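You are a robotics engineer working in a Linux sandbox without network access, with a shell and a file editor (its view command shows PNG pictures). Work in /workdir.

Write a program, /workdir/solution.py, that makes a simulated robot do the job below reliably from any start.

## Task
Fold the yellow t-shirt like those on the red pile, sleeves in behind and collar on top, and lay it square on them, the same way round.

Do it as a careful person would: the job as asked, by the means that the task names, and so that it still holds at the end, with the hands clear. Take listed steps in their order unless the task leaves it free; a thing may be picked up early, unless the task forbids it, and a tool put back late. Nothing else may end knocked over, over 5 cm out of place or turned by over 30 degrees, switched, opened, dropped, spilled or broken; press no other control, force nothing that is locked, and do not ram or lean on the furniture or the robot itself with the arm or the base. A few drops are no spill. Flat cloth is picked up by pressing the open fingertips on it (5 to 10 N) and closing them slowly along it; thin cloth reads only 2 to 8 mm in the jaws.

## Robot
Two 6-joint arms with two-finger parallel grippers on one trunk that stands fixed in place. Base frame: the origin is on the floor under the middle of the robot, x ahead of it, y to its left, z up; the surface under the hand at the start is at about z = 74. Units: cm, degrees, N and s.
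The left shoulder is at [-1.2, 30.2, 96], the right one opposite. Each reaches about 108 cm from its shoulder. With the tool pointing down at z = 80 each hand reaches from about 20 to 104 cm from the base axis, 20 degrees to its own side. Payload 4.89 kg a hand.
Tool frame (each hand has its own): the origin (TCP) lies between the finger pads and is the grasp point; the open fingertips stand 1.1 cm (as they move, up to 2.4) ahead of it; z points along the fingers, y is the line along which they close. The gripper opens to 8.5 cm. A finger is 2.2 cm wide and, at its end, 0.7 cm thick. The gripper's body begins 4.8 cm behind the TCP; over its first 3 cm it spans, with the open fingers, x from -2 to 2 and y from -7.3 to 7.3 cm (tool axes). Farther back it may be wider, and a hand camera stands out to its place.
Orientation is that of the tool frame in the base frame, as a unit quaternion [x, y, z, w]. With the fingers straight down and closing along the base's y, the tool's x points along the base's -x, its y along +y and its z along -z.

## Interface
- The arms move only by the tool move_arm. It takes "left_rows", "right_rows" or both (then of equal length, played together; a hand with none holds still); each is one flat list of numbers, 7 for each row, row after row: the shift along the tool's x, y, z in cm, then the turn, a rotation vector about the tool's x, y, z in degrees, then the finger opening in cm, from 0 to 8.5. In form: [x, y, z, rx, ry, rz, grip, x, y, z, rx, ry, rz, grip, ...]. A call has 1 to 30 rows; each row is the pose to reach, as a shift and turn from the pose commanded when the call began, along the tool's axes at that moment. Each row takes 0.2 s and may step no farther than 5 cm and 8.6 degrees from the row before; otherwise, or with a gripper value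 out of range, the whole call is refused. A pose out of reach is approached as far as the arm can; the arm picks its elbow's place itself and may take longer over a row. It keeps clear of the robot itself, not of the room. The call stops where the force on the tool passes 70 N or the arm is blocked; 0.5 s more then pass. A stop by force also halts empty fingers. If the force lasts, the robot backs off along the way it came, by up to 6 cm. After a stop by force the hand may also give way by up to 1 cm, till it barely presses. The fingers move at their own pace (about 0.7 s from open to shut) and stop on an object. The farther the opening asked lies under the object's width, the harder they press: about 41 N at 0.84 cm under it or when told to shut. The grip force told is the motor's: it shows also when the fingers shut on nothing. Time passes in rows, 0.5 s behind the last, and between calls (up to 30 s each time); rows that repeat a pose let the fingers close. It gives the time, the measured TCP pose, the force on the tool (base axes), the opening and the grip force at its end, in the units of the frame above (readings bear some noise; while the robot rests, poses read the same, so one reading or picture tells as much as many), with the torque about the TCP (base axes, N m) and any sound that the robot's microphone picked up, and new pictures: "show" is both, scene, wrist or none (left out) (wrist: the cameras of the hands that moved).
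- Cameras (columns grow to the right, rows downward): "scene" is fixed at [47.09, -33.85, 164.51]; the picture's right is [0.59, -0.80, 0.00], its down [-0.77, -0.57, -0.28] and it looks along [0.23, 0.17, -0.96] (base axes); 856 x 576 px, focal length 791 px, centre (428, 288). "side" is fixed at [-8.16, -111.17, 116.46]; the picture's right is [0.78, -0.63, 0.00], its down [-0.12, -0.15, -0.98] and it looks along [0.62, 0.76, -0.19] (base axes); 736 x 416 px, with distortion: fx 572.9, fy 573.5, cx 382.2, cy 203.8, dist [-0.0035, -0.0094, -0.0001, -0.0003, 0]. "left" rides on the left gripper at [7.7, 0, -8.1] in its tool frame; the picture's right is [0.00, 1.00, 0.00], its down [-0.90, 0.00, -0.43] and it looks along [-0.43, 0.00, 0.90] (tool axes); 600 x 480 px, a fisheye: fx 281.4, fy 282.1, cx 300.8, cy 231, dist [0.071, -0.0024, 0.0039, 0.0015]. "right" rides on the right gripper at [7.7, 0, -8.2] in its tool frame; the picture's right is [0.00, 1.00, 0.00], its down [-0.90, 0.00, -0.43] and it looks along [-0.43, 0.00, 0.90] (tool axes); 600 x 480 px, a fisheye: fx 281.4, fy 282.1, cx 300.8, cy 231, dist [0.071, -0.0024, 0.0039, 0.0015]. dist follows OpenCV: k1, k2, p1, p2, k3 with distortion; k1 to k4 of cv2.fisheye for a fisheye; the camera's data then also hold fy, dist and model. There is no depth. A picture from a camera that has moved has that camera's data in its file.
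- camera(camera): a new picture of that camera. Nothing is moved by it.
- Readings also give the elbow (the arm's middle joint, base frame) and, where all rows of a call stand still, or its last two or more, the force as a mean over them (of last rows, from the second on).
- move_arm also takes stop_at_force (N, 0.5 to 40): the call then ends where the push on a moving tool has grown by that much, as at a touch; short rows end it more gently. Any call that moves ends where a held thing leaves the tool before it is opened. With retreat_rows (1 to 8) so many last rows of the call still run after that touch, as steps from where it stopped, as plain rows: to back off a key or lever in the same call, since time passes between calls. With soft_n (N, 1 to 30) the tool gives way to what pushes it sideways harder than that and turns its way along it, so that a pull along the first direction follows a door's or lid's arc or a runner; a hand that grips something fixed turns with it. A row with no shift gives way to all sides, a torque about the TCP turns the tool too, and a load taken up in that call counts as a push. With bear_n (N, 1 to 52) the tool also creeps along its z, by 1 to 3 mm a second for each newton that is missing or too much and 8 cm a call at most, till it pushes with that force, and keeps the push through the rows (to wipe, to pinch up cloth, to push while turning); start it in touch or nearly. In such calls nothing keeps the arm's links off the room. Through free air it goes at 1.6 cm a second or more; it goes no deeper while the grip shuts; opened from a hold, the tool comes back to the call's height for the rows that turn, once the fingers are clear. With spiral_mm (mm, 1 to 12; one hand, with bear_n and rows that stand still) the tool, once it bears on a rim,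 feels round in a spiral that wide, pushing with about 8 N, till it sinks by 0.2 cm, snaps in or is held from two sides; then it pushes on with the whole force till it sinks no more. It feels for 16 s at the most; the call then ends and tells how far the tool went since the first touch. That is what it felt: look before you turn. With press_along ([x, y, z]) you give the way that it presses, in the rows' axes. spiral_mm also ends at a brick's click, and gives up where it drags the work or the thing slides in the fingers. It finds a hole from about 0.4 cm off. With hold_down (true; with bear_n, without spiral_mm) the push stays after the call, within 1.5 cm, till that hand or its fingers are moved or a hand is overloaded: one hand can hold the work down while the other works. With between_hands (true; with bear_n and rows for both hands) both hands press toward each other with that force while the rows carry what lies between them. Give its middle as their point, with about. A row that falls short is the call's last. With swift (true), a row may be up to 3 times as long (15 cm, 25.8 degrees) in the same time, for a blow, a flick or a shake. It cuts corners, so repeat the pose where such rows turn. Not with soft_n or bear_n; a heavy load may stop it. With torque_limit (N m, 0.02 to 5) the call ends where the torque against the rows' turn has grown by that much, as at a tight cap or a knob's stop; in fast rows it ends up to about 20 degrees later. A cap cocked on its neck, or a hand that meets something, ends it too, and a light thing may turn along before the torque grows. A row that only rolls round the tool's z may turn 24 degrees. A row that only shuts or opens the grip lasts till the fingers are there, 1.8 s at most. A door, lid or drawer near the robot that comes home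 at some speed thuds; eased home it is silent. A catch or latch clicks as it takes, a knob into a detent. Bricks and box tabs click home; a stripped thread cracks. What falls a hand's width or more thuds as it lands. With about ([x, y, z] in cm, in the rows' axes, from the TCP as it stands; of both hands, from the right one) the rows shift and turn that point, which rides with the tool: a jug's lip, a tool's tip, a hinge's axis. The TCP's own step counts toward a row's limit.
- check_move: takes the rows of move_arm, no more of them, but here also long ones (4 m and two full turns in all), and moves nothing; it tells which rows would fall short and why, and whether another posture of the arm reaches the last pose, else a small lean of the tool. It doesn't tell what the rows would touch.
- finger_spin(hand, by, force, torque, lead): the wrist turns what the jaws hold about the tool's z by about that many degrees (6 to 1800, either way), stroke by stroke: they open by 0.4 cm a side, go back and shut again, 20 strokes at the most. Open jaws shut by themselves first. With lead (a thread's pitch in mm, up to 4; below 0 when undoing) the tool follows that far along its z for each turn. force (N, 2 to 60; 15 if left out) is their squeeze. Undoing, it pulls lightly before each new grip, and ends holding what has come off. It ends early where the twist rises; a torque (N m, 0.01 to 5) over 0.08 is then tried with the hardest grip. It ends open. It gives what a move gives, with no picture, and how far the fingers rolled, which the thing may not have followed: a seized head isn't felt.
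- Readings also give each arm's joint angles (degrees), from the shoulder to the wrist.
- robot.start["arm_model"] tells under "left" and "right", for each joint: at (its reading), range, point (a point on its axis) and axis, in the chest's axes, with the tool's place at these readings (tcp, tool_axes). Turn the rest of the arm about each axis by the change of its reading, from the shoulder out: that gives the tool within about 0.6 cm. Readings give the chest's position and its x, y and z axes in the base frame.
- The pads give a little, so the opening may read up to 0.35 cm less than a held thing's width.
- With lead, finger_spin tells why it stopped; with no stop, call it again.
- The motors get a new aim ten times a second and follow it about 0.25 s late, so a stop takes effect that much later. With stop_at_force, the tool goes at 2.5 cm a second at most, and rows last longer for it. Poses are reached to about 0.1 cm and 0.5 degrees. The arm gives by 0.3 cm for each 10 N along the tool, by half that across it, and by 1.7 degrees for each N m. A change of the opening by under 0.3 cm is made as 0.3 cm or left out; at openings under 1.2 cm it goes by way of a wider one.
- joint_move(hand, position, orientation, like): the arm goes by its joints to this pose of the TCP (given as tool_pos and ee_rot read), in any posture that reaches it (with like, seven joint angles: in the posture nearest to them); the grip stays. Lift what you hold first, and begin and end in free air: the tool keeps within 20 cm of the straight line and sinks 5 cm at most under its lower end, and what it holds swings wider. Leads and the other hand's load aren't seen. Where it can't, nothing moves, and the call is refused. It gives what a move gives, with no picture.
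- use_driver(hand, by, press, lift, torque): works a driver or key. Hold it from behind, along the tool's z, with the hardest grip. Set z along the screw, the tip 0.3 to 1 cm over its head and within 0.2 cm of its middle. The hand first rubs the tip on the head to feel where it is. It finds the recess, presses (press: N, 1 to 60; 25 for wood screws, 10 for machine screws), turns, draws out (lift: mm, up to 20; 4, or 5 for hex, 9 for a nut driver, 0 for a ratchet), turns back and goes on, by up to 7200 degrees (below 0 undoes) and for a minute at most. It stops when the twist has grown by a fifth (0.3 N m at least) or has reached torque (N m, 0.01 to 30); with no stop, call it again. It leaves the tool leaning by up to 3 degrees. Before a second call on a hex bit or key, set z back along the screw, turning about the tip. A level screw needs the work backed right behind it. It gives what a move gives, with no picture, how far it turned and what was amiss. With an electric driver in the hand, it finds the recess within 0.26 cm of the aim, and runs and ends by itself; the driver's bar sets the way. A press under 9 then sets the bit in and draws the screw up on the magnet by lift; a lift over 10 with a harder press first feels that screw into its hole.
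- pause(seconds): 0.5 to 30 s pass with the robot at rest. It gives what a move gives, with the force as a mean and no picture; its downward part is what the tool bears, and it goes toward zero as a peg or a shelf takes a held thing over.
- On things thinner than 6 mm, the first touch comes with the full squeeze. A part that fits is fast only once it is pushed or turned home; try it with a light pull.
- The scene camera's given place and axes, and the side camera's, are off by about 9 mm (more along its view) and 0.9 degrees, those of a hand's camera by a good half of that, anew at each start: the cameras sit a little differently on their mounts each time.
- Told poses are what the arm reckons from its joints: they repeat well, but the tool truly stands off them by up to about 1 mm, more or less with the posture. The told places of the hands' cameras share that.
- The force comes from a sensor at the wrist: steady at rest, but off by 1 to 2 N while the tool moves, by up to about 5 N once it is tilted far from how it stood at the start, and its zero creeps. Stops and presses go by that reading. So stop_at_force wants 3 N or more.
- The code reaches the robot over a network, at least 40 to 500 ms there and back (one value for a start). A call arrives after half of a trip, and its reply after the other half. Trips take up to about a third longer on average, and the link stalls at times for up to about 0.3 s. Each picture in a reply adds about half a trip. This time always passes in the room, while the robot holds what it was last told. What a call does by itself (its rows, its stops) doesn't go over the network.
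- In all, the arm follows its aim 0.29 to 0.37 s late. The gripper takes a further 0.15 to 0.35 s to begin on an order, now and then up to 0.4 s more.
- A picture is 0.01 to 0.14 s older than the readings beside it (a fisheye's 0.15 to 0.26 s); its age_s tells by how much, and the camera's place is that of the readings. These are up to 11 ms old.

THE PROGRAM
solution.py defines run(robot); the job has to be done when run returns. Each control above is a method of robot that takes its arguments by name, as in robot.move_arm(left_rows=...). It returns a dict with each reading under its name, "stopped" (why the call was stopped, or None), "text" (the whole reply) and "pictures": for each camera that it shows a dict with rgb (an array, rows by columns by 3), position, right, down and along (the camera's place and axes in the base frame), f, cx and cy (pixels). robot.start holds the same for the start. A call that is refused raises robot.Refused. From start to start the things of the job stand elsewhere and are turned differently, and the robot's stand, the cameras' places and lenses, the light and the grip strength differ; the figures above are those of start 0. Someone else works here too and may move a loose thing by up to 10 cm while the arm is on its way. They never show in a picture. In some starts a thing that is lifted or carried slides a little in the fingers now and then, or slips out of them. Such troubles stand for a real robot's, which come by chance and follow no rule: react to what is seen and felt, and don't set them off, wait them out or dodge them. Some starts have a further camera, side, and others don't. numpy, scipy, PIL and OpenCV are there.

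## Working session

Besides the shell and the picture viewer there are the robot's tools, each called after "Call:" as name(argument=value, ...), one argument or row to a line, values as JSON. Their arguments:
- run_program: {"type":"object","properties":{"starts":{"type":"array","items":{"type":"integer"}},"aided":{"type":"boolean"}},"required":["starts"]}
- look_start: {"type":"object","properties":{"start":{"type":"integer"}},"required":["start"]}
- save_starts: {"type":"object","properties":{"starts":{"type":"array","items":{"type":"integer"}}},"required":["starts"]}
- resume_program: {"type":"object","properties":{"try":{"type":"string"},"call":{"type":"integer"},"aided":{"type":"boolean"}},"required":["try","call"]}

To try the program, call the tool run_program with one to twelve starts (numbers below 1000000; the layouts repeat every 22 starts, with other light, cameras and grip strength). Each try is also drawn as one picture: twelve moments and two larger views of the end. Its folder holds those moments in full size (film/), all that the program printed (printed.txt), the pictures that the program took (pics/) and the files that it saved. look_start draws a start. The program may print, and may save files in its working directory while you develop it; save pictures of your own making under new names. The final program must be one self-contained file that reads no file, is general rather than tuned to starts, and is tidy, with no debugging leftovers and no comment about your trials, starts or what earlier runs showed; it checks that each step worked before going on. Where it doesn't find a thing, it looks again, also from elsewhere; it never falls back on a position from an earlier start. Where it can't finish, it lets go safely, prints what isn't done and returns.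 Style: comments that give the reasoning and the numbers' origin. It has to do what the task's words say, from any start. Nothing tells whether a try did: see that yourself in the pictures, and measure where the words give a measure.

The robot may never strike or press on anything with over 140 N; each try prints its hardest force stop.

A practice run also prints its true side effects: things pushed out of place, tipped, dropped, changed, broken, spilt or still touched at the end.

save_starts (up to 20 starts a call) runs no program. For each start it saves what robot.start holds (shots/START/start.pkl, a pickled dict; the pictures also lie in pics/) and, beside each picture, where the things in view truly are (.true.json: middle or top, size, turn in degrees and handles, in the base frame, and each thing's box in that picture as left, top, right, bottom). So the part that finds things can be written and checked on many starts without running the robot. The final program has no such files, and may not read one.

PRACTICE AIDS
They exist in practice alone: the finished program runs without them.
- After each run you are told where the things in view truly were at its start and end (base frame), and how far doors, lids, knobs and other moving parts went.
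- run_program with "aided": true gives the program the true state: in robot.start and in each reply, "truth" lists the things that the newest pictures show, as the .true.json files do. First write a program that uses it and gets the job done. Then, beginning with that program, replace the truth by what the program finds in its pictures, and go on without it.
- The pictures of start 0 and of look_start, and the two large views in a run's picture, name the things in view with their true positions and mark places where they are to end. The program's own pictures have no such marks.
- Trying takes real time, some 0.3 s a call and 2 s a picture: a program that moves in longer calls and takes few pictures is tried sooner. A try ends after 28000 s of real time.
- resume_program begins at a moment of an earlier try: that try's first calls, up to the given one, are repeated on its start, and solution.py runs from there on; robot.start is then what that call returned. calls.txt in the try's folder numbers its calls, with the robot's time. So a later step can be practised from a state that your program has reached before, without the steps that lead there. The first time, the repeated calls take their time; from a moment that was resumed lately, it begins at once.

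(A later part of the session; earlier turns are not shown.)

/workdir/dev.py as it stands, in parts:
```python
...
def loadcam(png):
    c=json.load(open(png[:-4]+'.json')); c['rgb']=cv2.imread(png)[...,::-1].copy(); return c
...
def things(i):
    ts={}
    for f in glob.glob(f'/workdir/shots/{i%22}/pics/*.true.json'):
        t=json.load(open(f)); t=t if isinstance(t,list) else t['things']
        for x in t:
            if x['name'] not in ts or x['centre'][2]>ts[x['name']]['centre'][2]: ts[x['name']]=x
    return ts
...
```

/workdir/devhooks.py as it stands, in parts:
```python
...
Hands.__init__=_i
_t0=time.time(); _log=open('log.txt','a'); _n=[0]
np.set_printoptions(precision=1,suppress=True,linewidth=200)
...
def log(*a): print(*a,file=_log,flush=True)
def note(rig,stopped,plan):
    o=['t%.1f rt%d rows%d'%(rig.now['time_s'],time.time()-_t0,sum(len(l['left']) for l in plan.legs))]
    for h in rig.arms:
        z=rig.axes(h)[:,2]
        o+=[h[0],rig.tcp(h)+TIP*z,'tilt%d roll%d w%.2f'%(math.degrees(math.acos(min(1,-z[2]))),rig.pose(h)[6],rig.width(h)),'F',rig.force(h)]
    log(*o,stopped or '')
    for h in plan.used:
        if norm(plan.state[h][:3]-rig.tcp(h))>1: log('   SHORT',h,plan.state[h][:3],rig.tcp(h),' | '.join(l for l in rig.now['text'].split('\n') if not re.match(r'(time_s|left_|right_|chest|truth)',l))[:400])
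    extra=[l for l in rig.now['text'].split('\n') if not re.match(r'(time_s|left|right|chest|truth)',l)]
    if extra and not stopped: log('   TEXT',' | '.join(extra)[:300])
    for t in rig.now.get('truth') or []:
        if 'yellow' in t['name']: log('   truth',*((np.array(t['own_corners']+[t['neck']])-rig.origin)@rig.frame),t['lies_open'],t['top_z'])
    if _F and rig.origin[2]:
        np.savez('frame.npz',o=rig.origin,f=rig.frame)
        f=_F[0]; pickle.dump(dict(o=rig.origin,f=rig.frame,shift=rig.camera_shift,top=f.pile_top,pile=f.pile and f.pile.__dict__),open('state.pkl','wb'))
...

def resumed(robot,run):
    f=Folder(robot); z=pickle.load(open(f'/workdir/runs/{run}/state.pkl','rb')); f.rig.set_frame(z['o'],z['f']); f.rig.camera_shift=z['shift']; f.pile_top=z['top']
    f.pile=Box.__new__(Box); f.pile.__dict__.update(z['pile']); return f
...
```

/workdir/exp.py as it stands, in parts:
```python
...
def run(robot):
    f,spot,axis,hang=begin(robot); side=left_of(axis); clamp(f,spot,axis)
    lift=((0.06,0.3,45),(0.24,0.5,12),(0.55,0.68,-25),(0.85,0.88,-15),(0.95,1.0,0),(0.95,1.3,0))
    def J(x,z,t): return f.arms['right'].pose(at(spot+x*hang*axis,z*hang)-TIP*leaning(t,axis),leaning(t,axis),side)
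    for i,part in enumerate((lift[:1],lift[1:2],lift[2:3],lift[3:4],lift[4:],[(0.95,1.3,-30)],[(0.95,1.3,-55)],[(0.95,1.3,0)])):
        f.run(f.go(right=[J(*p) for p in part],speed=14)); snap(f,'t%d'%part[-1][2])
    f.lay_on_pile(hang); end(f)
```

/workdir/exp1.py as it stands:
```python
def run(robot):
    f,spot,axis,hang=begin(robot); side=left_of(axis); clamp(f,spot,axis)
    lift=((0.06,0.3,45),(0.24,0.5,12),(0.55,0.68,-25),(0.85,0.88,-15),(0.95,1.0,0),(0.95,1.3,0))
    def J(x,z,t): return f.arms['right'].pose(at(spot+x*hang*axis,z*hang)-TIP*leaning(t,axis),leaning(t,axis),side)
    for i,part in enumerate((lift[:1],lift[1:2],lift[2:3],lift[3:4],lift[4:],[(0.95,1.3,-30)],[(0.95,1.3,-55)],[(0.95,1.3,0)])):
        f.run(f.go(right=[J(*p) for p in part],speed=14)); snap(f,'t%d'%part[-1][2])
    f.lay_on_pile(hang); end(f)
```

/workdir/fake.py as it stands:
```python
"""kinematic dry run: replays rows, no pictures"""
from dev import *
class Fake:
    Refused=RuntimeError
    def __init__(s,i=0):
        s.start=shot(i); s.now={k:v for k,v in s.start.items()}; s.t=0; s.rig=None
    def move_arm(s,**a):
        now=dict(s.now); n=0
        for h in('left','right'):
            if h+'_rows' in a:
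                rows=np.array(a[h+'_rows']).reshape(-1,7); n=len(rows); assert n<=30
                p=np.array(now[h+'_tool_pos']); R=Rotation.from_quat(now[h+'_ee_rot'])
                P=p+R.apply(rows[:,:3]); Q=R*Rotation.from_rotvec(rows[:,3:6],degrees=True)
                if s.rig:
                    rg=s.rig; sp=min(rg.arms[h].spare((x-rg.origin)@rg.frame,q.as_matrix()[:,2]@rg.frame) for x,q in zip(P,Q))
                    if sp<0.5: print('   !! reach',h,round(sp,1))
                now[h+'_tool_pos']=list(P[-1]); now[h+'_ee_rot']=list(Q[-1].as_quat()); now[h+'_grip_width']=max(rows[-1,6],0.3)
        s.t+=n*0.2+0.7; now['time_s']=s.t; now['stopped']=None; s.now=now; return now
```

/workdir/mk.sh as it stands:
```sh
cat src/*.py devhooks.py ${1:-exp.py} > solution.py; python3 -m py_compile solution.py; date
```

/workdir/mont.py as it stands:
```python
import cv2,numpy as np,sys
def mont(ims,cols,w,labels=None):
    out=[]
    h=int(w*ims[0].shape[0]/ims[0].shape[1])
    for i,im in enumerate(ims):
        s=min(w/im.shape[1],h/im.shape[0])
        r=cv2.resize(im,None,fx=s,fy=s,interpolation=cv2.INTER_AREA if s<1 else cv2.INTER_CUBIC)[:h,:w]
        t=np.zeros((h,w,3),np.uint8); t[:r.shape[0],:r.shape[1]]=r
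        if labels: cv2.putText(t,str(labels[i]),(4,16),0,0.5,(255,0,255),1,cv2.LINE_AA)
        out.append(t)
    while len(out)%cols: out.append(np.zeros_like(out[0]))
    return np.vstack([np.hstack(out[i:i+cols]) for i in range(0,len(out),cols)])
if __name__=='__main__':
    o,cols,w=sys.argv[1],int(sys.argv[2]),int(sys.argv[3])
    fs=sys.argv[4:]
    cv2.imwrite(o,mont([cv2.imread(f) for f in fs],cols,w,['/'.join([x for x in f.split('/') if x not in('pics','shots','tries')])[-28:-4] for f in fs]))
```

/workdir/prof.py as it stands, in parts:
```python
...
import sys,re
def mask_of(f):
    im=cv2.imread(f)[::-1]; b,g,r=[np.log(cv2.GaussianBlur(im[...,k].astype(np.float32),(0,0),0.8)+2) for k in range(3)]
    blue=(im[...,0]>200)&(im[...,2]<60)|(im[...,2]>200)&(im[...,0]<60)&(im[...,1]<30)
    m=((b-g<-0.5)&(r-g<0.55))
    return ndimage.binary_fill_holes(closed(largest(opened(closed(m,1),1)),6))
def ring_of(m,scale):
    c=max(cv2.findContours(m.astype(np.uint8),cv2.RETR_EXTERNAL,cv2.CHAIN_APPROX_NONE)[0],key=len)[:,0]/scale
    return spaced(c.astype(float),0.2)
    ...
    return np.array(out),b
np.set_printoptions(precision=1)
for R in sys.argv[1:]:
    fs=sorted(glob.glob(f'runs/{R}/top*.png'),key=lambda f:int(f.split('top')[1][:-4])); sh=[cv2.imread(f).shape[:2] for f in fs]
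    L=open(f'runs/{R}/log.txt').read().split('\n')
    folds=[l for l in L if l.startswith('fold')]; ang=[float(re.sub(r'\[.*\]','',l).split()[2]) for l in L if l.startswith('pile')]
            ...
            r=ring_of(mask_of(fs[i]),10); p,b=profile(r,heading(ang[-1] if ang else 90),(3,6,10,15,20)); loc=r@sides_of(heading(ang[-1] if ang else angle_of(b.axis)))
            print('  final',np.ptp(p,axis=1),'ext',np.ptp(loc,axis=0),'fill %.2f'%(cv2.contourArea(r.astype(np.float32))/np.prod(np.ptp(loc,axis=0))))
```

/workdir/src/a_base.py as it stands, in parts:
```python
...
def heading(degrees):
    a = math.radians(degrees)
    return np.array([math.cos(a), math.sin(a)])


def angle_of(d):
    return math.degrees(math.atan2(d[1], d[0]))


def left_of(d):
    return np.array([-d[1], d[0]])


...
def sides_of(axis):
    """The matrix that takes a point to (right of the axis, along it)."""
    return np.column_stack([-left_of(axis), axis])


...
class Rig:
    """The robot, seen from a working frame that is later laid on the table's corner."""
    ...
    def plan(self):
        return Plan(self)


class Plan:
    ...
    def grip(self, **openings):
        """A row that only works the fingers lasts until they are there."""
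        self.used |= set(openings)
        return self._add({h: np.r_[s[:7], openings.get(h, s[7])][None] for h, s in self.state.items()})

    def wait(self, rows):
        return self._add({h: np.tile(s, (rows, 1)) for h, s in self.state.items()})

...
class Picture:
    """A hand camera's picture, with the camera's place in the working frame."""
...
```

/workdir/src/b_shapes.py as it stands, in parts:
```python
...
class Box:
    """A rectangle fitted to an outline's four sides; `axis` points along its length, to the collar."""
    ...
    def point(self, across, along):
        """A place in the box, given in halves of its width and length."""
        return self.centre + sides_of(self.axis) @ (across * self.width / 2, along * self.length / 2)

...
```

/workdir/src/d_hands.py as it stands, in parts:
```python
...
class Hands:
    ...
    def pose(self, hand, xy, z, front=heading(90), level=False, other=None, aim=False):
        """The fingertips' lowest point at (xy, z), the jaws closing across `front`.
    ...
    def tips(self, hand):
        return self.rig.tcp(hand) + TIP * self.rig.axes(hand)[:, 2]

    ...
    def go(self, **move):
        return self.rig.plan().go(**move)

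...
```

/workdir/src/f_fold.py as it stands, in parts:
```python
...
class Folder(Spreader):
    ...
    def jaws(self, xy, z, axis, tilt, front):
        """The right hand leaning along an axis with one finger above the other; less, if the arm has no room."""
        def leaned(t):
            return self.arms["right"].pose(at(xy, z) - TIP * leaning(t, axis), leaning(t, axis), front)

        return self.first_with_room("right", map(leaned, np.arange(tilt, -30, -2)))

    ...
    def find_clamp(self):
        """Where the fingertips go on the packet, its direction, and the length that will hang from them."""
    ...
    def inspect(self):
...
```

```bash
cd /workdir; cat > exp_base.py <<'EOF'
SRC={138:('053_start138',87.56),143:('053_start143',88.2),130:('051_start130',86.6),151:('053_start151',82.5)}
_k=[0]
def snap(f,tag):
    r=f.rig.robot; _k[0]+=1
    cv2.imwrite('obs%02d_%s.png'%(_k[0],tag),r.camera(camera='right')['pictures']['right']['rgb'][...,::-1])
    cv2.imwrite('scn%02d_%s.png'%(_k[0],tag),r.camera(camera='scene')['pictures']['scene']['rgb'][...,::-1])
def begin(robot):
    name,a=SRC[START]; f=resumed(robot,name); f.axis=heading(a)
    f.look_at=lambda *a,**k:None
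    spot,axis,hang=f.find_clamp(); del f.look_at
    return f,spot,axis,hang
def clamp(f,spot,axis):
    side=left_of(axis)
    before,*scoop=(f.jaws(spot+x*axis,z,axis,73,side) for x,z in ((-7,-2),(1.1,-0.9),(0,2.7)))
    f.run(f.go(right=[f.jaws(spot-12*axis,20,axis,35,side),before],ease=2).go(right=scoop[0],speed=12).wait(1).go(right=scoop[1],speed=10).wait(1).grip(right=0.0))
    snap(f,'clamp')
def end(f):
    try: f.inspect()
    except Trouble as t: print(t)
EOF
cat exp_base.py exp1.py > exp.py; sh mk.sh; cat > t22.py <<'EOF'
from fake import *
import sys
exec(open('devhooks.py').read().replace("_log=open('log.txt','a')","_log=sys.stdout").split('def note')[0]); 
exec('def resumed'+open('devhooks.py').read().split('def resumed')[1])
START=138; exec(open('exp.py').read())
snap=lambda f,t:None; end=lambda f:None
z=pickle.load(open('runs/053_start138/state.pkl','rb'))
P=sorted(glob.glob('runs/053_start138/pics/*_right.png'))[-4]
Rig.picture=lambda s,h: Picture(loadcam(P),z['o'],z['f'])
r=Fake(6); _r=resumed
def resumed(robot,n):
    f=_r(robot,n); r.rig=f.rig; f.run(f.go(right=f.pose('right',(26,10),36))); return f
run(r)
EOF
python3 t22.py | cut -c1-200
```

```text
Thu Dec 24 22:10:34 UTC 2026
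   2.3 [ 24.9 -23.8  34.3   0.    0.   -1.   32. ] [ 26.   10.   36.    0.    0.   -1.  -48.8]
packet [32.7  6.7] 85.20866850527875 21.010646293675997 20.811146071803183 1.2698522116473505 edge 2.6645352591003757e-15 4.116223013295856 16.624863946226558
   8.8 [ 24.9 -23.8  34.3   0.    0.   -1.   32. ] [32.2  0.5  2.7  0.1  1.  -0.3 24.6]
   10.3 [ 24.9 -23.8  34.3   0.    0.   -1.   32. ] [32.3  1.5  5.   0.1  0.7 -0.7 21.9]
   12.0 [ 24.9 -23.8  34.3   0.    0.   -1.   32. ] [32.5  4.5  8.3  0.   0.2 -1.  32.4]
   13.7 [ 24.9 -23.8  34.3   0.    0.   -1.   32. ] [32.9  9.6 11.3 -0.  -0.4 -0.9 50.7]
   15.0 [ 24.9 -23.8  34.3   0.    0.   -1.   32. ] [33.4 14.6 14.6 -0.  -0.3 -1.  49.3]
   16.5 [ 24.9 -23.8  34.3   0.    0.   -1.   32. ] [33.5 16.2 21.6 -0.   0.  -1.  45.1]
   18.0 [ 24.9 -23.8  34.3   0.    0.   -1.   32. ] [33.5 16.2 21.6 -0.  -0.5 -0.9 56.5]
   19.5 [ 24.9 -23.8  34.3   0.    0.   -1.   32. ] [33.5 16.2 21.6 -0.1 -0.8 -0.6 69.2]
   21.8 [ 24.9 -23.8  34.3   0.    0.   -1.   32. ] [33.5 16.2 21.6 -0.   0.  -1.  45.1]
   29.4 [ 24.9 -23.8  34.3   0.    0.   -1.   32. ] [ 70.5  45.3  24.7  -0.    0.   -1.  -95.9]
follow [312.2 305.4] [-0.8 -1.2]
   33.3 [ 24.9 -23.8  34.3   0.    0.   -1.   32. ] [ 68.4  24.7   5.5   0.1   0.8  -0.6 -99.3]
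   35.8 [ 24.9 -23.8  34.3   0.    0.   -1.   32. ] [  67.4   14.5   16.     0.     0.3   -0.9 -103.1]
```

Call:
resume_program(
  try="053_start138",
  call=44,
  aided=true,
)

```text
start 138: the program ran to its end; ended at 208 s after 32 calls; force stops 0; side effects: none; picture: runs/057_start138/film.png
truly, at the start (base frame, cm): yellow t-shirt middle [68.6, -36.1, 76.6], its own corners (two of the hem, then the upper outer ends) [[62.9, -34.4, 74.6], [67.9, -32.4, 74.2], [67.2, -39.3, 74.1], [77.7, -24.7, 74.8]], the middle of its top edge [74.1, -35.7, 74.2], 20% lying open; folded red t-shirt middle [55.0, -69.9, 77.1], turned -141.0 degrees; folded red t-shirt middle [54.6, -71.5, 75.0], turned -143.0 degrees
truly, at the end (base frame, cm): yellow t-shirt middle [54.0, -69.9, 80.0], its own corners (two of the hem, then the upper outer ends) [[64.1, -77.7, 79.7], [57.9, -78.7, 78.3], [55.9, -68.4, 81.4], [54.0, -72.9, 80.5]], the middle of its top edge [60.0, -78.6, 82.2], 24% lying open; folded red t-shirt middle [55.0, -69.9, 77.1], turned -141.0 degrees; folded red t-shirt middle [54.6, -71.5, 75.0], turned -143.0 degrees; checked napkin middle [72.6, -99.1, 75.5], its own corners [[73.4, -94.4, 74.1], [81.9, -95.2, 74.1], [82.6, -106.0, 74.1], [59.1, -98.8, 74.1]], 33% lying open
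final [-1.4  0.1 -0.1  0.9] -1.2 1.0 {'its size': 1.2, 'its edges': 1.4, 'its place': 1.4, 'a part that sticks out': 0.9, 'its corners': 4.2, 'creases': 4.3, 'a hidden front': 5.0, 'its collar': 1.8}
the shirt is on the pile, but not neat, for its corners
```

```bash
cd /workdir; cat > ob.py <<'EOF'
import sys,glob,cv2,numpy as np
from mont import mont
ims=[];lab=[]
for R in sys.argv[1:]:
    for f in sorted(glob.glob(f'runs/{R}/obs*.png')): ims.append(cv2.imread(f)[:,60:540]); lab.append(R[:3]+f.split('/')[-1][3:-4])
    P=sorted(glob.glob(f'runs/{R}/pics/*_right.png'))
    ims+=[cv2.imread(P[-2])[:,60:540],cv2.resize(cv2.imread(P[-1])[0:280,160:440],(480,480))]; lab+=['hover','final']
    for f in sorted(glob.glob(f'runs/{R}/scn*.png')):
        im=cv2.imread(f); b,g,r=[im[...,k].astype(float)+2 for k in range(3)]
        m=cv2.morphologyEx(((b/g<0.4)&(r/g<1.6)&(g>40)).astype(np.uint8),cv2.MORPH_OPEN,np.ones((7,7)))
        ys,xs=np.nonzero(m); c=(float(np.median(xs)),float(np.median(ys))) if len(xs) else (400.,200.)
        ims.append(cv2.resize(cv2.getRectSubPix(im,(300,300),c),(480,480))); lab.append(f.split('/')[-1][3:-4])
cv2.imwrite('v/a.png',mont(ims,6,320,lab))
EOF
python3 ob.py 057_start138
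```

```text
(no output)
```

View /workdir/v/a.png

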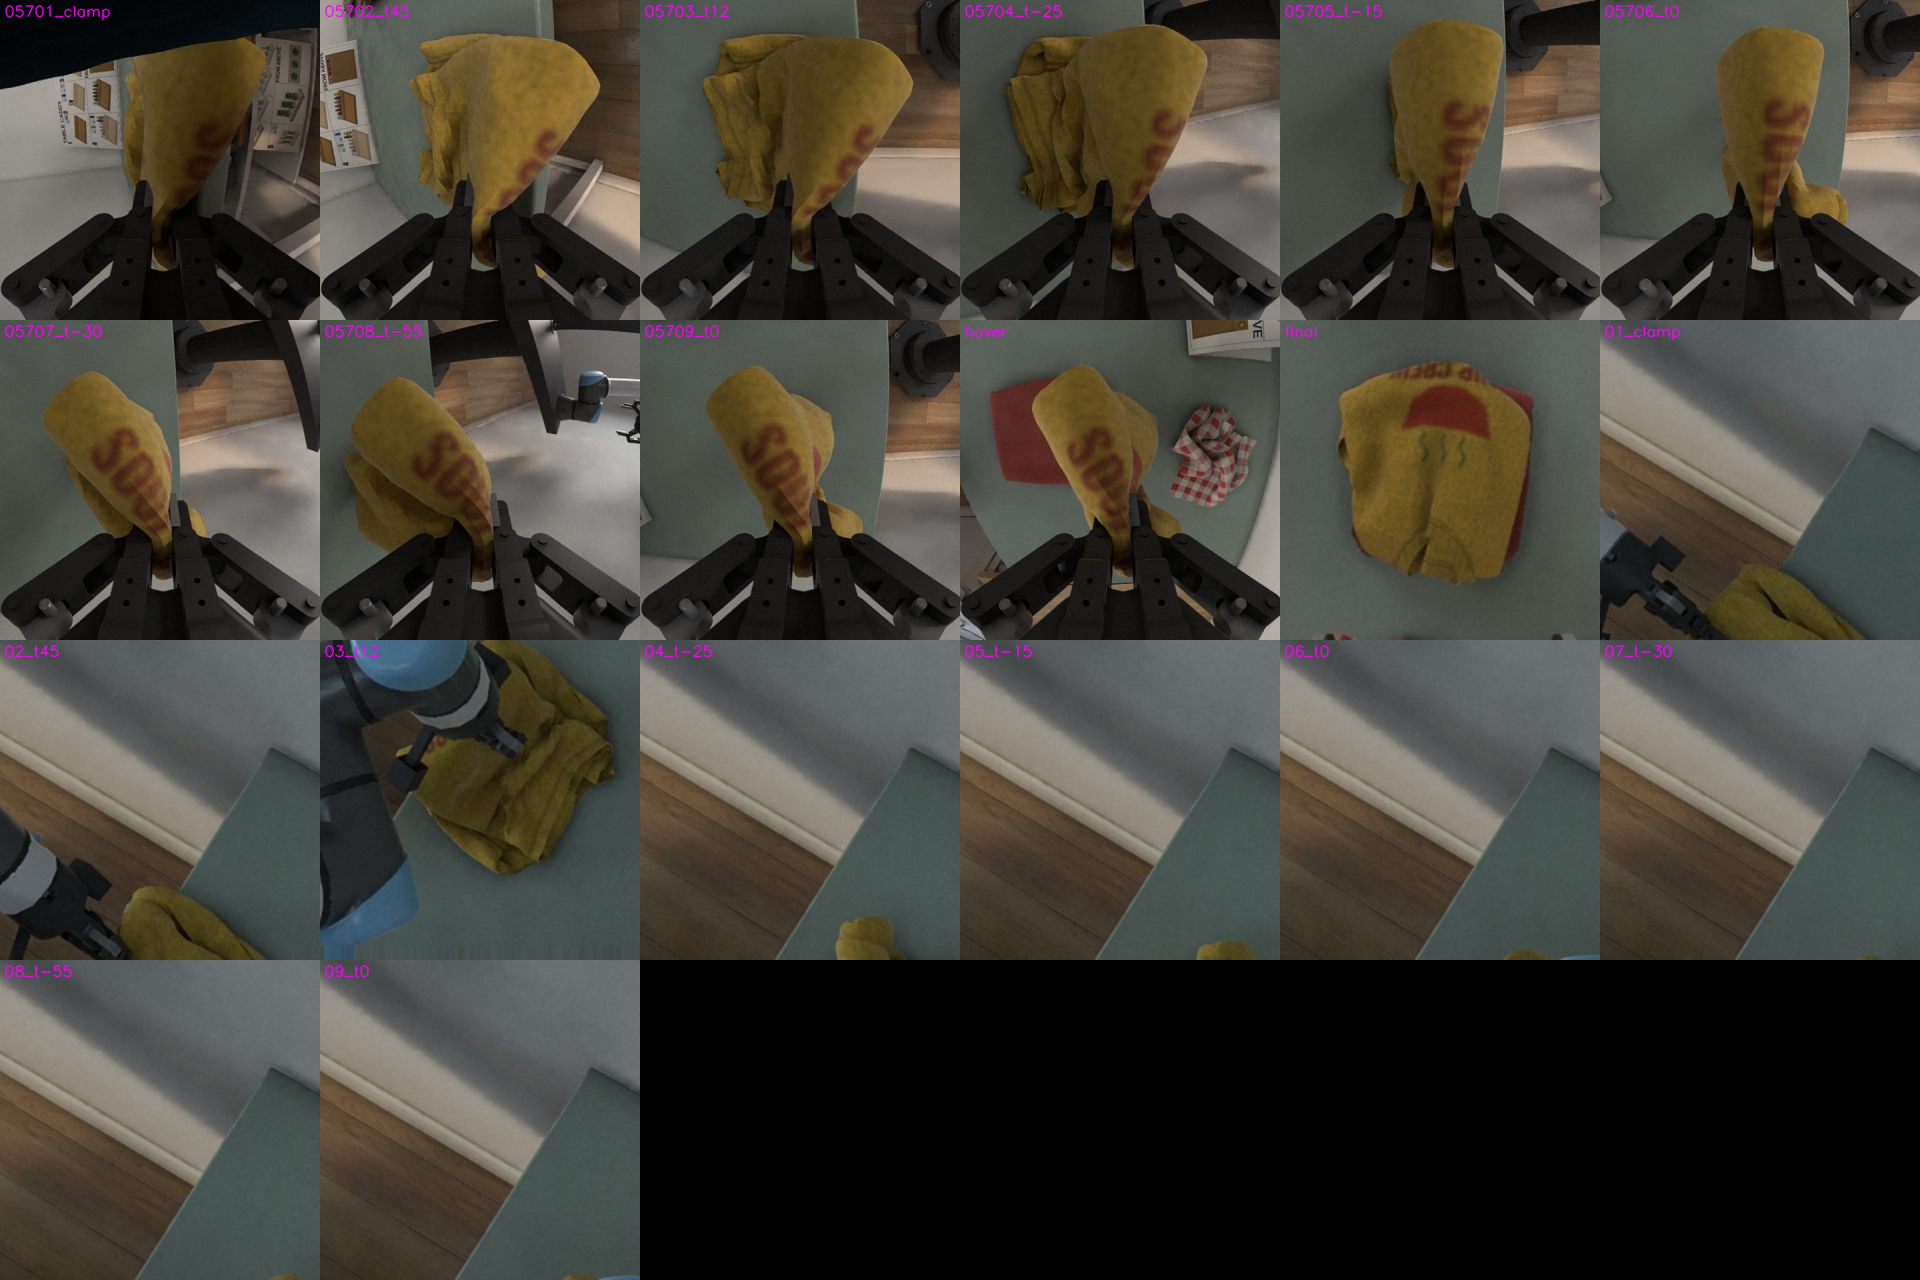

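```bash
cd /workdir; sed -i "/scn%02d/d" exp_base.py; cat > exp1.py <<'EOF'
LEAN=15
def lay(self,hang):
    pile, top = self.pile, self.pile_top
    def above(run, z, tilt):
        return self.jaws(pile.point(0, 1) - pile.axis * run, top + z, pile.axis, tilt, -left_of(pile.axis))
    hover = above(-2.2, hang + 4, LEAN)
    here=self.tips('right')
    # turn about the vertical with the lean kept in the packet's frame
    a0=angle_of(self.lift_axis)+180; a1=angle_of(pile.axis)
    path=[self.jaws(here[:2]+(hover[:2]-here[:2])*s,top+hang+4,heading(a0+(a1-a0)*s),LEAN,-left_of(heading(a0+(a1-a0)*s))) for s in np.linspace(0,1,7)[1:-1]]
    log('rolls',self.rig.pose('right')[6],[p[6] for p in path],hover[6])
    self.run(self.go(right=path+[hover], ease=6).wait(2), look=True)
    arc = ((-0.07, 0.97, LEAN), (0.15, 0.9, 20), (0.38, 0.78, 35), (0.62, 0.6, 48), (0.85, 0.36, 50))
    path = [above(run * hang, z * hang, tilt) for run, z, tilt in arc] + [above(hang + 1.5, 1.5, 50)]
    self.run(self.go(right=path, speed=14, ease=2))
    self.run(self.rig.plan().grip(right=3.0).go(right=[above(pile.length + 3.5, 4, 44), above(pile.length + 5.5, 12, 20)], speed=12))
def run(robot):
    f,spot,axis,hang=begin(robot); side=left_of(axis); clamp(f,spot,axis); f.lift_axis=axis
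    lift=((0.06,0.3,45),(0.24,0.5,12),(0.55,0.68,-25),(0.85,0.88,-22),(0.95,1.0,-LEAN),(0.95,1.3,-LEAN))
    f.run(f.go(right=[f.jaws(spot+x*hang*axis,z*hang,axis,t,side) for x,z,t in lift],speed=14,ease=2)); snap(f,'up')
    lay(f,hang); end(f)
EOF
cat exp_base.py exp1.py > exp.py; sh mk.sh; python3 t22.py | cut -c1-200
```

```text
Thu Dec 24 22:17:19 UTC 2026
   2.3 [ 24.9 -23.8  34.3   0.    0.   -1.   32. ] [ 26.   10.   36.    0.    0.   -1.  -48.8]
packet [32.7  6.7] 85.20866850527875 21.010646293675997 20.811146071803183 1.2698522116473505 edge 2.6645352591003757e-15 4.116223013295856 16.624863946226558
   8.8 [ 24.9 -23.8  34.3   0.    0.   -1.   32. ] [32.2  0.5  2.7  0.1  1.  -0.3 24.6]
   13.7 [ 24.9 -23.8  34.3   0.    0.   -1.   32. ] [33.5 16.2 21.6 -0.  -0.3 -1.  50.2]
rolls 50.23821216259271 [np.float64(28.728504628594738), np.float64(5.974570788796116), np.float64(-18.2332417223751), np.float64(-43.672489039562166), np.float64(-69.86006040736775)] -96.386527635634
   21.3 [ 24.9 -23.8  34.3   0.    0.   -1.   32. ] [ 70.5  44.9  24.7   0.    0.3  -1.  -96.4]
   25.0 [ 24.9 -23.8  34.3   0.    0.   -1.   32. ] [ 68.4  24.7   5.5   0.1   0.8  -0.6 -99.3]
   27.5 [ 24.9 -23.8  34.3   0.    0.   -1.   32. ] [  67.4   14.5   16.     0.     0.3   -0.9 -103.1]
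```

Call:
resume_program(
  try="053_start138",
  call=44,
  aided=true,
)

```text
start 138: the program ran to its end; ended at 198 s after 9 calls; force stops 0; side effects: none; picture: runs/058_start138/film.png
truly, at the start (base frame, cm): yellow t-shirt middle [68.6, -36.1, 76.6], its own corners (two of the hem, then the upper outer ends) [[62.9, -34.4, 74.6], [67.9, -32.4, 74.2], [67.2, -39.3, 74.1], [77.7, -24.7, 74.8]], the middle of its top edge [74.1, -35.7, 74.2], 20% lying open; folded red t-shirt middle [55.0, -69.9, 77.1], turned -141.0 degrees; folded red t-shirt middle [54.6, -71.5, 75.0], turned -143.0 degrees
truly, at the end (base frame, cm): yellow t-shirt middle [54.7, -69.5, 80.2], its own corners (two of the hem, then the upper outer ends) [[62.6, -78.4, 80.4], [60.2, -78.2, 78.3], [56.1, -68.0, 81.7], [53.8, -72.2, 81.6]], the middle of its top edge [60.1, -78.3, 83.4], 21% lying open; folded red t-shirt middle [55.0, -69.9, 77.1], turned -141.0 degrees; folded red t-shirt middle [54.6, -71.5, 75.0], turned -143.0 degrees; checked napkin middle [72.6, -99.1, 75.5], its own corners [[73.4, -94.4, 74.1], [81.9, -95.2, 74.1], [82.6, -106.0, 74.1], [59.1, -98.8, 74.1]], 33% lying open
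final [-1.  -2.1 -0.7  1. ] -3.1 0.3 {'its size': 3.1, 'its edges': 2.1, 'its place': 2.3, 'a part that sticks out': 1.5, 'its corners': 2.5, 'creases': 5.2, 'a hidden front': 5.3, 'its collar': 1.8}
the shirt is on the pile, but not neat, for its size
```

Call:
resume_program(
  try="051_start130",
  call=49,
  aided=true,
)

```text
start 130: the program ran to its end; ended at 239 s after 9 calls; force stops 0; side effects: none; picture: runs/059_start130/film.png
truly, at the start (base frame, cm): yellow t-shirt middle [82.3, -35.9, 76.6], its own corners (two of the hem, then the upper outer ends) [[76.3, -35.1, 74.6], [81.0, -32.4, 74.2], [81.4, -39.3, 74.1], [89.4, -23.2, 74.7]], the middle of its top edge [87.6, -34.6, 74.2], 21% lying open; folded red t-shirt middle [57.8, -72.6, 77.1], turned -103.0 degrees; folded red t-shirt middle [58.6, -73.5, 75.0], turned -106.0 degrees
truly, at the end (base frame, cm): yellow t-shirt middle [57.0, -73.2, 80.0], its own corners (two of the hem, then the upper outer ends) [[71.2, -73.0, 78.9], [65.3, -78.3, 78.3], [59.2, -71.6, 81.7], [57.0, -76.0, 80.5]], the middle of its top edge [67.9, -76.1, 80.5], 25% lying open; folded red t-shirt middle [57.8, -72.6, 77.1], turned -103.0 degrees; folded red t-shirt middle [58.6, -73.5, 75.0], turned -106.0 degrees; checked napkin middle [76.2, -95.6, 75.5], its own corners [[76.9, -90.8, 74.1], [85.4, -91.6, 74.1], [86.1, -102.5, 74.1], [62.6, -95.3, 74.1]], 33% lying open
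final [-1.3  0.8  0.1  1.2] -0.5 1.3 {'its size': 1.3, 'its edges': 1.3, 'its place': 1.6, 'a part that sticks out': 1.3, 'its corners': 3.2, 'creases': 1.9, 'a hidden front': 12.3, 'its collar': 0.5}
```

Call:
resume_program(
  try="053_start143",
  call=54,
  aided=true,
)

```text
start 143: the program ran to its end; ended at 255 s after 9 calls; force stops 0; side effects: none; picture: runs/060_start143/film.png
truly, at the start (base frame, cm): yellow t-shirt middle [77.2, -36.7, 76.6], its own corners (two of the hem, then the upper outer ends) [[72.1, -33.6, 74.6], [77.5, -32.9, 74.2], [75.1, -39.4, 74.1], [88.9, -28.0, 74.7]], the middle of its top edge [82.7, -37.7, 74.2], 20% lying open; folded red t-shirt middle [41.6, -69.4, 77.1], turned -160.0 degrees; folded red t-shirt middle [41.5, -70.3, 75.0], turned -162.0 degrees
truly, at the end (base frame, cm): yellow t-shirt middle [37.5, -59.3, 78.6], its own corners (two of the hem, then the upper outer ends) [[43.6, -71.5, 80.0], [40.5, -69.0, 79.1], [38.1, -57.6, 79.6], [35.3, -59.6, 79.3]], the middle of its top edge [40.9, -68.7, 83.9], 22% lying open; folded red t-shirt middle [41.6, -69.4, 77.1], turned -160.0 degrees; folded red t-shirt middle [41.5, -70.3, 75.0], turned -162.0 degrees
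final [-2.4 -2.2  5.5 -8.7] -4.6 -3.2 {'its size': 4.6, 'its edges': 8.7, 'its place': 8.2, 'a part that sticks out': 2.6, 'its corners': 3.4, 'creases': 0.6, 'a hidden front': 37.2, 'its collar': 0.5}
the shirt is on the pile, but not neat, for its size and its edges and its place and a part that sticks out and a hidden front
```

```bash
cd /workdir; sed -i 's/mont(ims,6,320,lab)/mont(ims,4,400,lab)/' ob.py; python3 ob.py 058_start138 059_start130 060_start143; cut -c1-230 runs/060_start143/log.txt | grep -v truth
```

```text
packet [33.7  7.8] 87.0551270840228 20.44857912902927 21.508287715977985 1.0294958543009347 edge 0.6000000000000032 4.039718313067352 17.451396357045425
t229.0 rt23 rows30 l [ 29.9 -48.1  33.7] tilt0 roll-14 w8.51 F [-0.1 -0.1 -0.3] r [33.3  1.1  2.7] tilt73 roll31 w0.73 F [-3.7 -1.1 -1.1] 
t234.3 rt74 rows22 l [ 29.9 -48.1  33.7] tilt0 roll-14 w8.51 F [-0.   0.1 -0.3] r [34.2 17.8 22.7] tilt14 roll53 w0.68 F [ 1.1  0.4 -1.7] 
rolls 53.007762800798474 [np.float64(29.34124582610854), np.float64(5.0129963014708805), np.float64(-20.287407551241696), np.float64(-46.7050868460666), np.float64(-74.11468405050512)] -102.11790545487717
t243.3 rt146 rows37 l [ 29.9 -48.1  33.7] tilt0 roll-14 w8.51 F [0.1 0.4 0. ] r [83.8 34.4 25.6] tilt14 roll-101 w0.68 F [-0.6 -1.  -0.3] 
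t247.0 rt180 rows15 l [ 29.9 -48.1  33.7] tilt0 roll-14 w8.51 F [ 0.2  0.1 -0.1] r [74.9 15.2  5.8] tilt30 roll-113 w0.68 F [0.4 0.7 2.2] 
t250.2 rt206 rows9 l [ 29.9 -48.1  33.7] tilt0 roll-14 w8.51 F [ 0.6  0.3 -0.1] r [71.   6.4 16.1] tilt7 roll-116 w2.99 F [ 0.1 -0.8 -0.2] 
t254.4 rt212 rows18 l [ 29.9 -48.1  33.7] tilt0 roll-14 w8.51 F [ 0.3 -0.1 -0.1] r [78.1 25.  30.1] tilt0 roll9 w8.47 F [ 0.4 -0.8  0. ] 
final [-2.4 -2.2  5.5 -8.7] -4.642906617762453 -3.1685290048083843 -0.5027399482856509 -0.5
```

View /workdir/v/a.png

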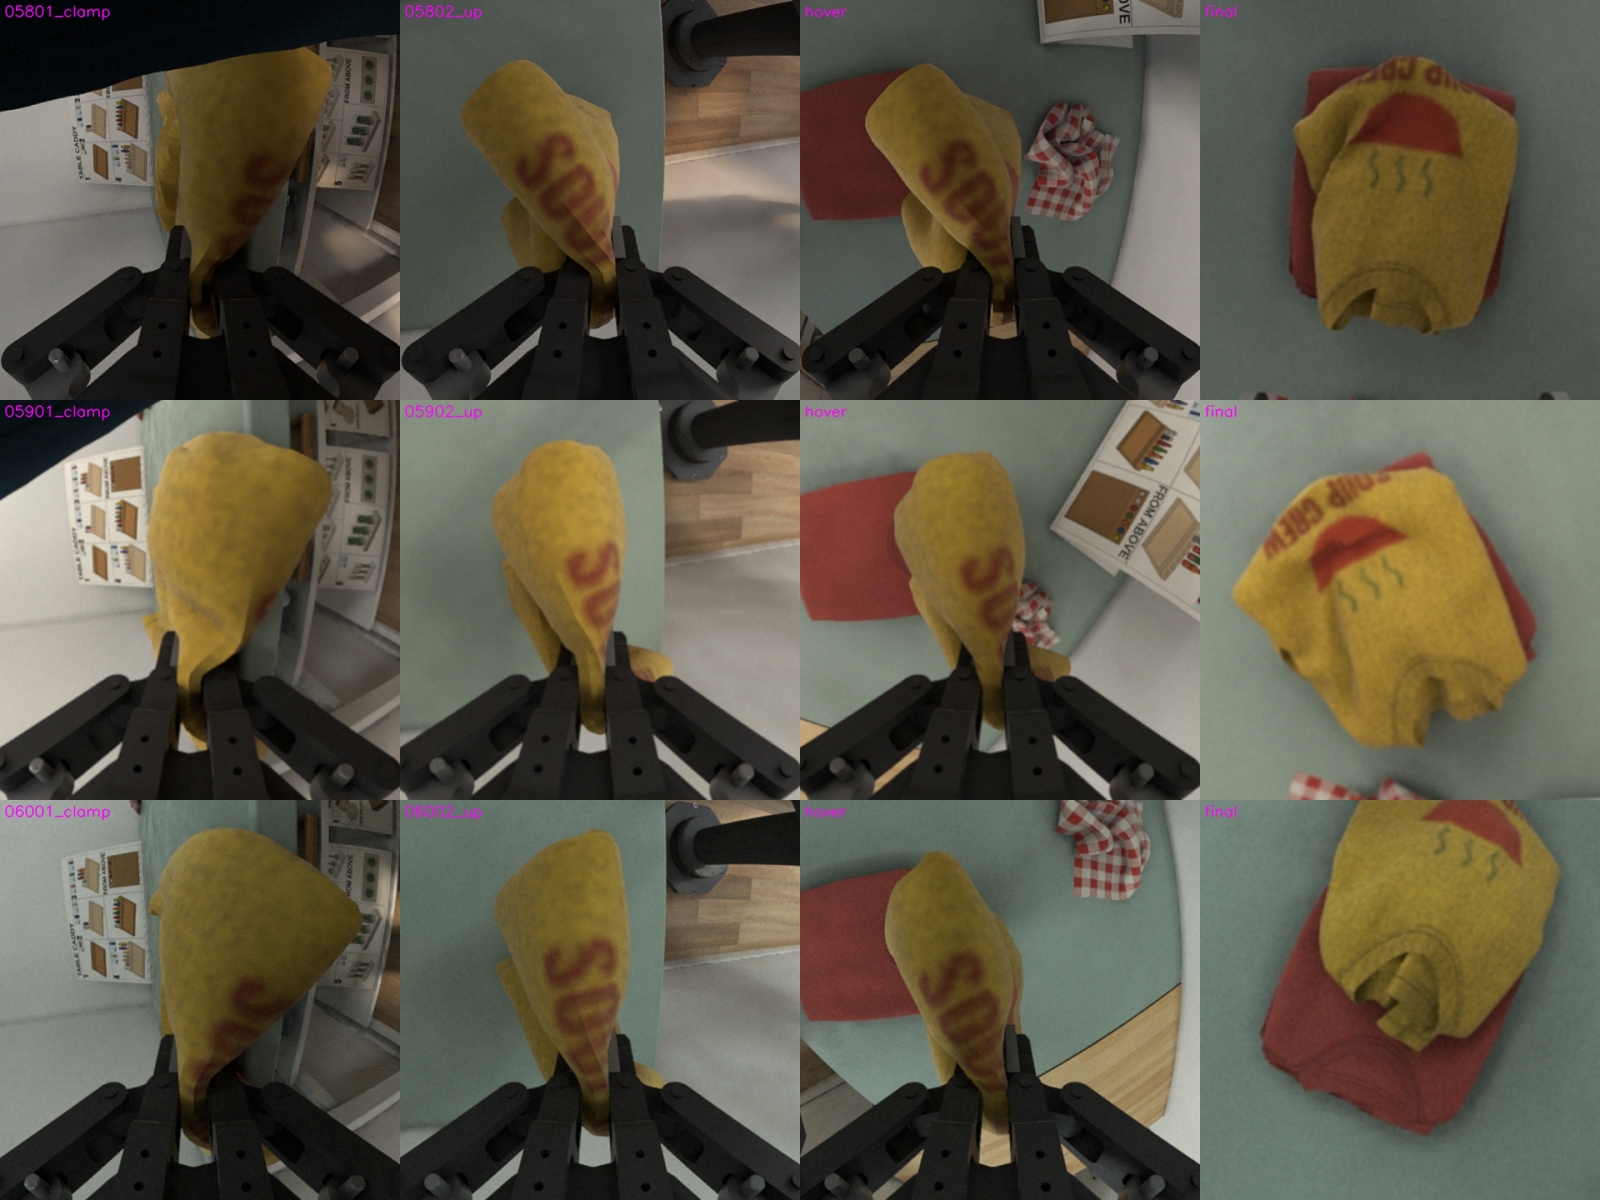

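```bash
cd /workdir; cat > fin.py <<'EOF'
"""finals: true top height, extents, my measures"""
from dev import *
import sys,re
src=open('prof.py').read(); exec(src[src.index('def mask_of'):src.index('np.set_printoptions')])
ims=[];lab=[]
for R in sys.argv[1:]:
    fs=sorted(glob.glob(f'runs/{R}/top*.png'),key=lambda f:int(f.split('top')[1][:-4])); sh=[cv2.imread(f).shape[:2] for f in fs]
    fin=[fs[i] for i,s in enumerate(sh) if s==(480,480) and sh[i-1]!=s]
    L=open(f'runs/{R}/log.txt').read().split('\n'); ang=None
    for l in L:
        if l.startswith('pile'): ang=float(l.split(']')[1].split()[0])
        if l.startswith('   truth'): top=float(l.split()[-1])
        if l.startswith('final') and fin:
            f=fin.pop(0); r=ring_of(mask_of(f),10)
            if ang is None: ang=angle_of(Box(r,heading(90)).axis)
            loc=r@sides_of(heading(ang)); ext=np.ptp(loc,axis=0); v=[float(x) for x in l.split(']')[1].split()]
            print(R,'top %.1f'%(top-78.1),'ext',ext,'fill %.2f'%(cv2.contourArea(r.astype(np.float32))/np.prod(ext)),'dW %.1f dL %.1f turn %.0f'%tuple(v[:3]))
            im=cv2.imread(f); M=cv2.getRotationMatrix2D((240,240),90-ang,1); ims.append(cv2.warpAffine(im,M,(480,480))[80:400,80:400]); lab.append(R.replace('_start','s')+' %.1f'%(top-78.1))
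cv2.imwrite('v/a.png',mont(ims,min(7,len(ims)),270 if len(ims)>5 else 380,lab))
EOF
python3 fin.py $(cd runs; ls -d 048* 049* 05*) 2>&1 | tail -40; python3 - <<'EOF'
from dev import *
import json
t=things(1); print(json.dumps(t)[:1500])
EOF
```

```text
048_start102 top 5.7 ext [19.47 24.17] fill 0.78 dW -3.1 dL -0.1 turn -2
049_start104 top 5.3 ext [22.   23.92] fill 0.79 dW -1.2 dL -0.2 turn 0
049_start106 top 4.7 ext [21.   25.03] fill 0.83 dW -0.6 dL 0.6 turn 1
050_start119 top 4.8 ext [19.87 25.38] fill 0.80 dW -2.2 dL 0.4 turn 1
050_start119 top 5.7 ext [20.36 25.  ] fill 0.83 dW -0.9 dL 0.2 turn -3
050_start124 top 5.7 ext [21.69 24.36] fill 0.76 dW -1.7 dL -0.1 turn 1
050_start124 top 7.0 ext [23.37 26.14] fill 0.67 dW -3.1 dL 2.6 turn 25
050_start124 top 5.4 ext [22.11 25.3 ] fill 0.70 dW -2.2 dL 0.6 turn 8
050_start129 top 4.7 ext [22.18 24.3 ] fill 0.72 dW -2.0 dL -0.6 turn 2
050_start129 top 6.4 ext [20.47 24.18] fill 0.78 dW -2.3 dL 0.4 turn 4
050_start129 top 6.6 ext [21.79 28.36] fill 0.65 dW -3.1 dL 2.9 turn 1
050_start130 top 4.6 ext [21.07 25.25] fill 0.81 dW -1.2 dL 0.3 turn -2
051_start119 top 5.3 ext [21.15 25.02] fill 0.80 dW -1.0 dL 1.1 turn 3
051_start124 top 5.1 ext [19.87 25.08] fill 0.81 dW -2.2 dL 0.6 turn -5
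051_start129 top 7.1 ext [20.9 25.8] fill 0.72 dW -3.0 dL 1.2 turn 13
051_start130 top 6.2 ext [22.95 25.15] fill 0.78 dW 0.4 dL 0.4 turn -12
052_start116 top 6.1 ext [22.77 24.02] fill 0.72 dW -2.6 dL 2.4 turn 21
052_start129 top 4.8 ext [20.88 24.37] fill 0.79 dW -1.4 dL 0.2 turn 1
053_start138 top 7.0 ext [22.15 24.25] fill 0.76 dW -0.8 dL -0.3 turn -10
053_start143 top 5.8 ext [21.38 25.34] fill 0.80 dW -0.8 dL 1.1 turn -0
053_start146 top 5.1 ext [20.27 27.29] fill 0.78 dW -1.9 dL 2.6 turn -2
053_start151 top 4.5 ext [20.91 24.26] fill 0.87 dW -0.5 dL -0.0 turn 2
057_start138 top 4.9 ext [20.75 25.08] fill 0.80 dW -1.2 dL 1.0 turn 7
058_start138 top 5.3 ext [19.13 24.87] fill 0.79 dW -3.1 dL 0.3 turn 3
059_start130 top 5.0 ext [21.5  25.91] fill 0.80 dW -0.5 dL 1.3 turn 1
{"yellow t-shirt": {"name": "yellow t-shirt", "centre": [67.7, -35.4, 76.6], "corners": [[78.3, -24.9, 74.8], [57.2, -27.9, 74.5], [57.8, -44.5, 77.0], [77.6, -42.1, 74.3]], "top_z": 82.0, "own_corners": [[62.4, -32.6, 74.6], [67.7, -31.7, 74.2], [65.7, -38.3, 74.1], [78.8, -26.0, 74.7]], "lies_open": 0.2, "neck": [73.2, -36.1, 74.2], "box": [365, 264, 506, 361]}, "folded red t-shirt": {"name": "folded red t-shirt", "centre": [38.8, -66.1, 77.1], "size": [21.5, 24.4, 2.1], "yaw": -128.0, "tilt": 0, "foot_top_z": [76.1, 78.1]}}
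```

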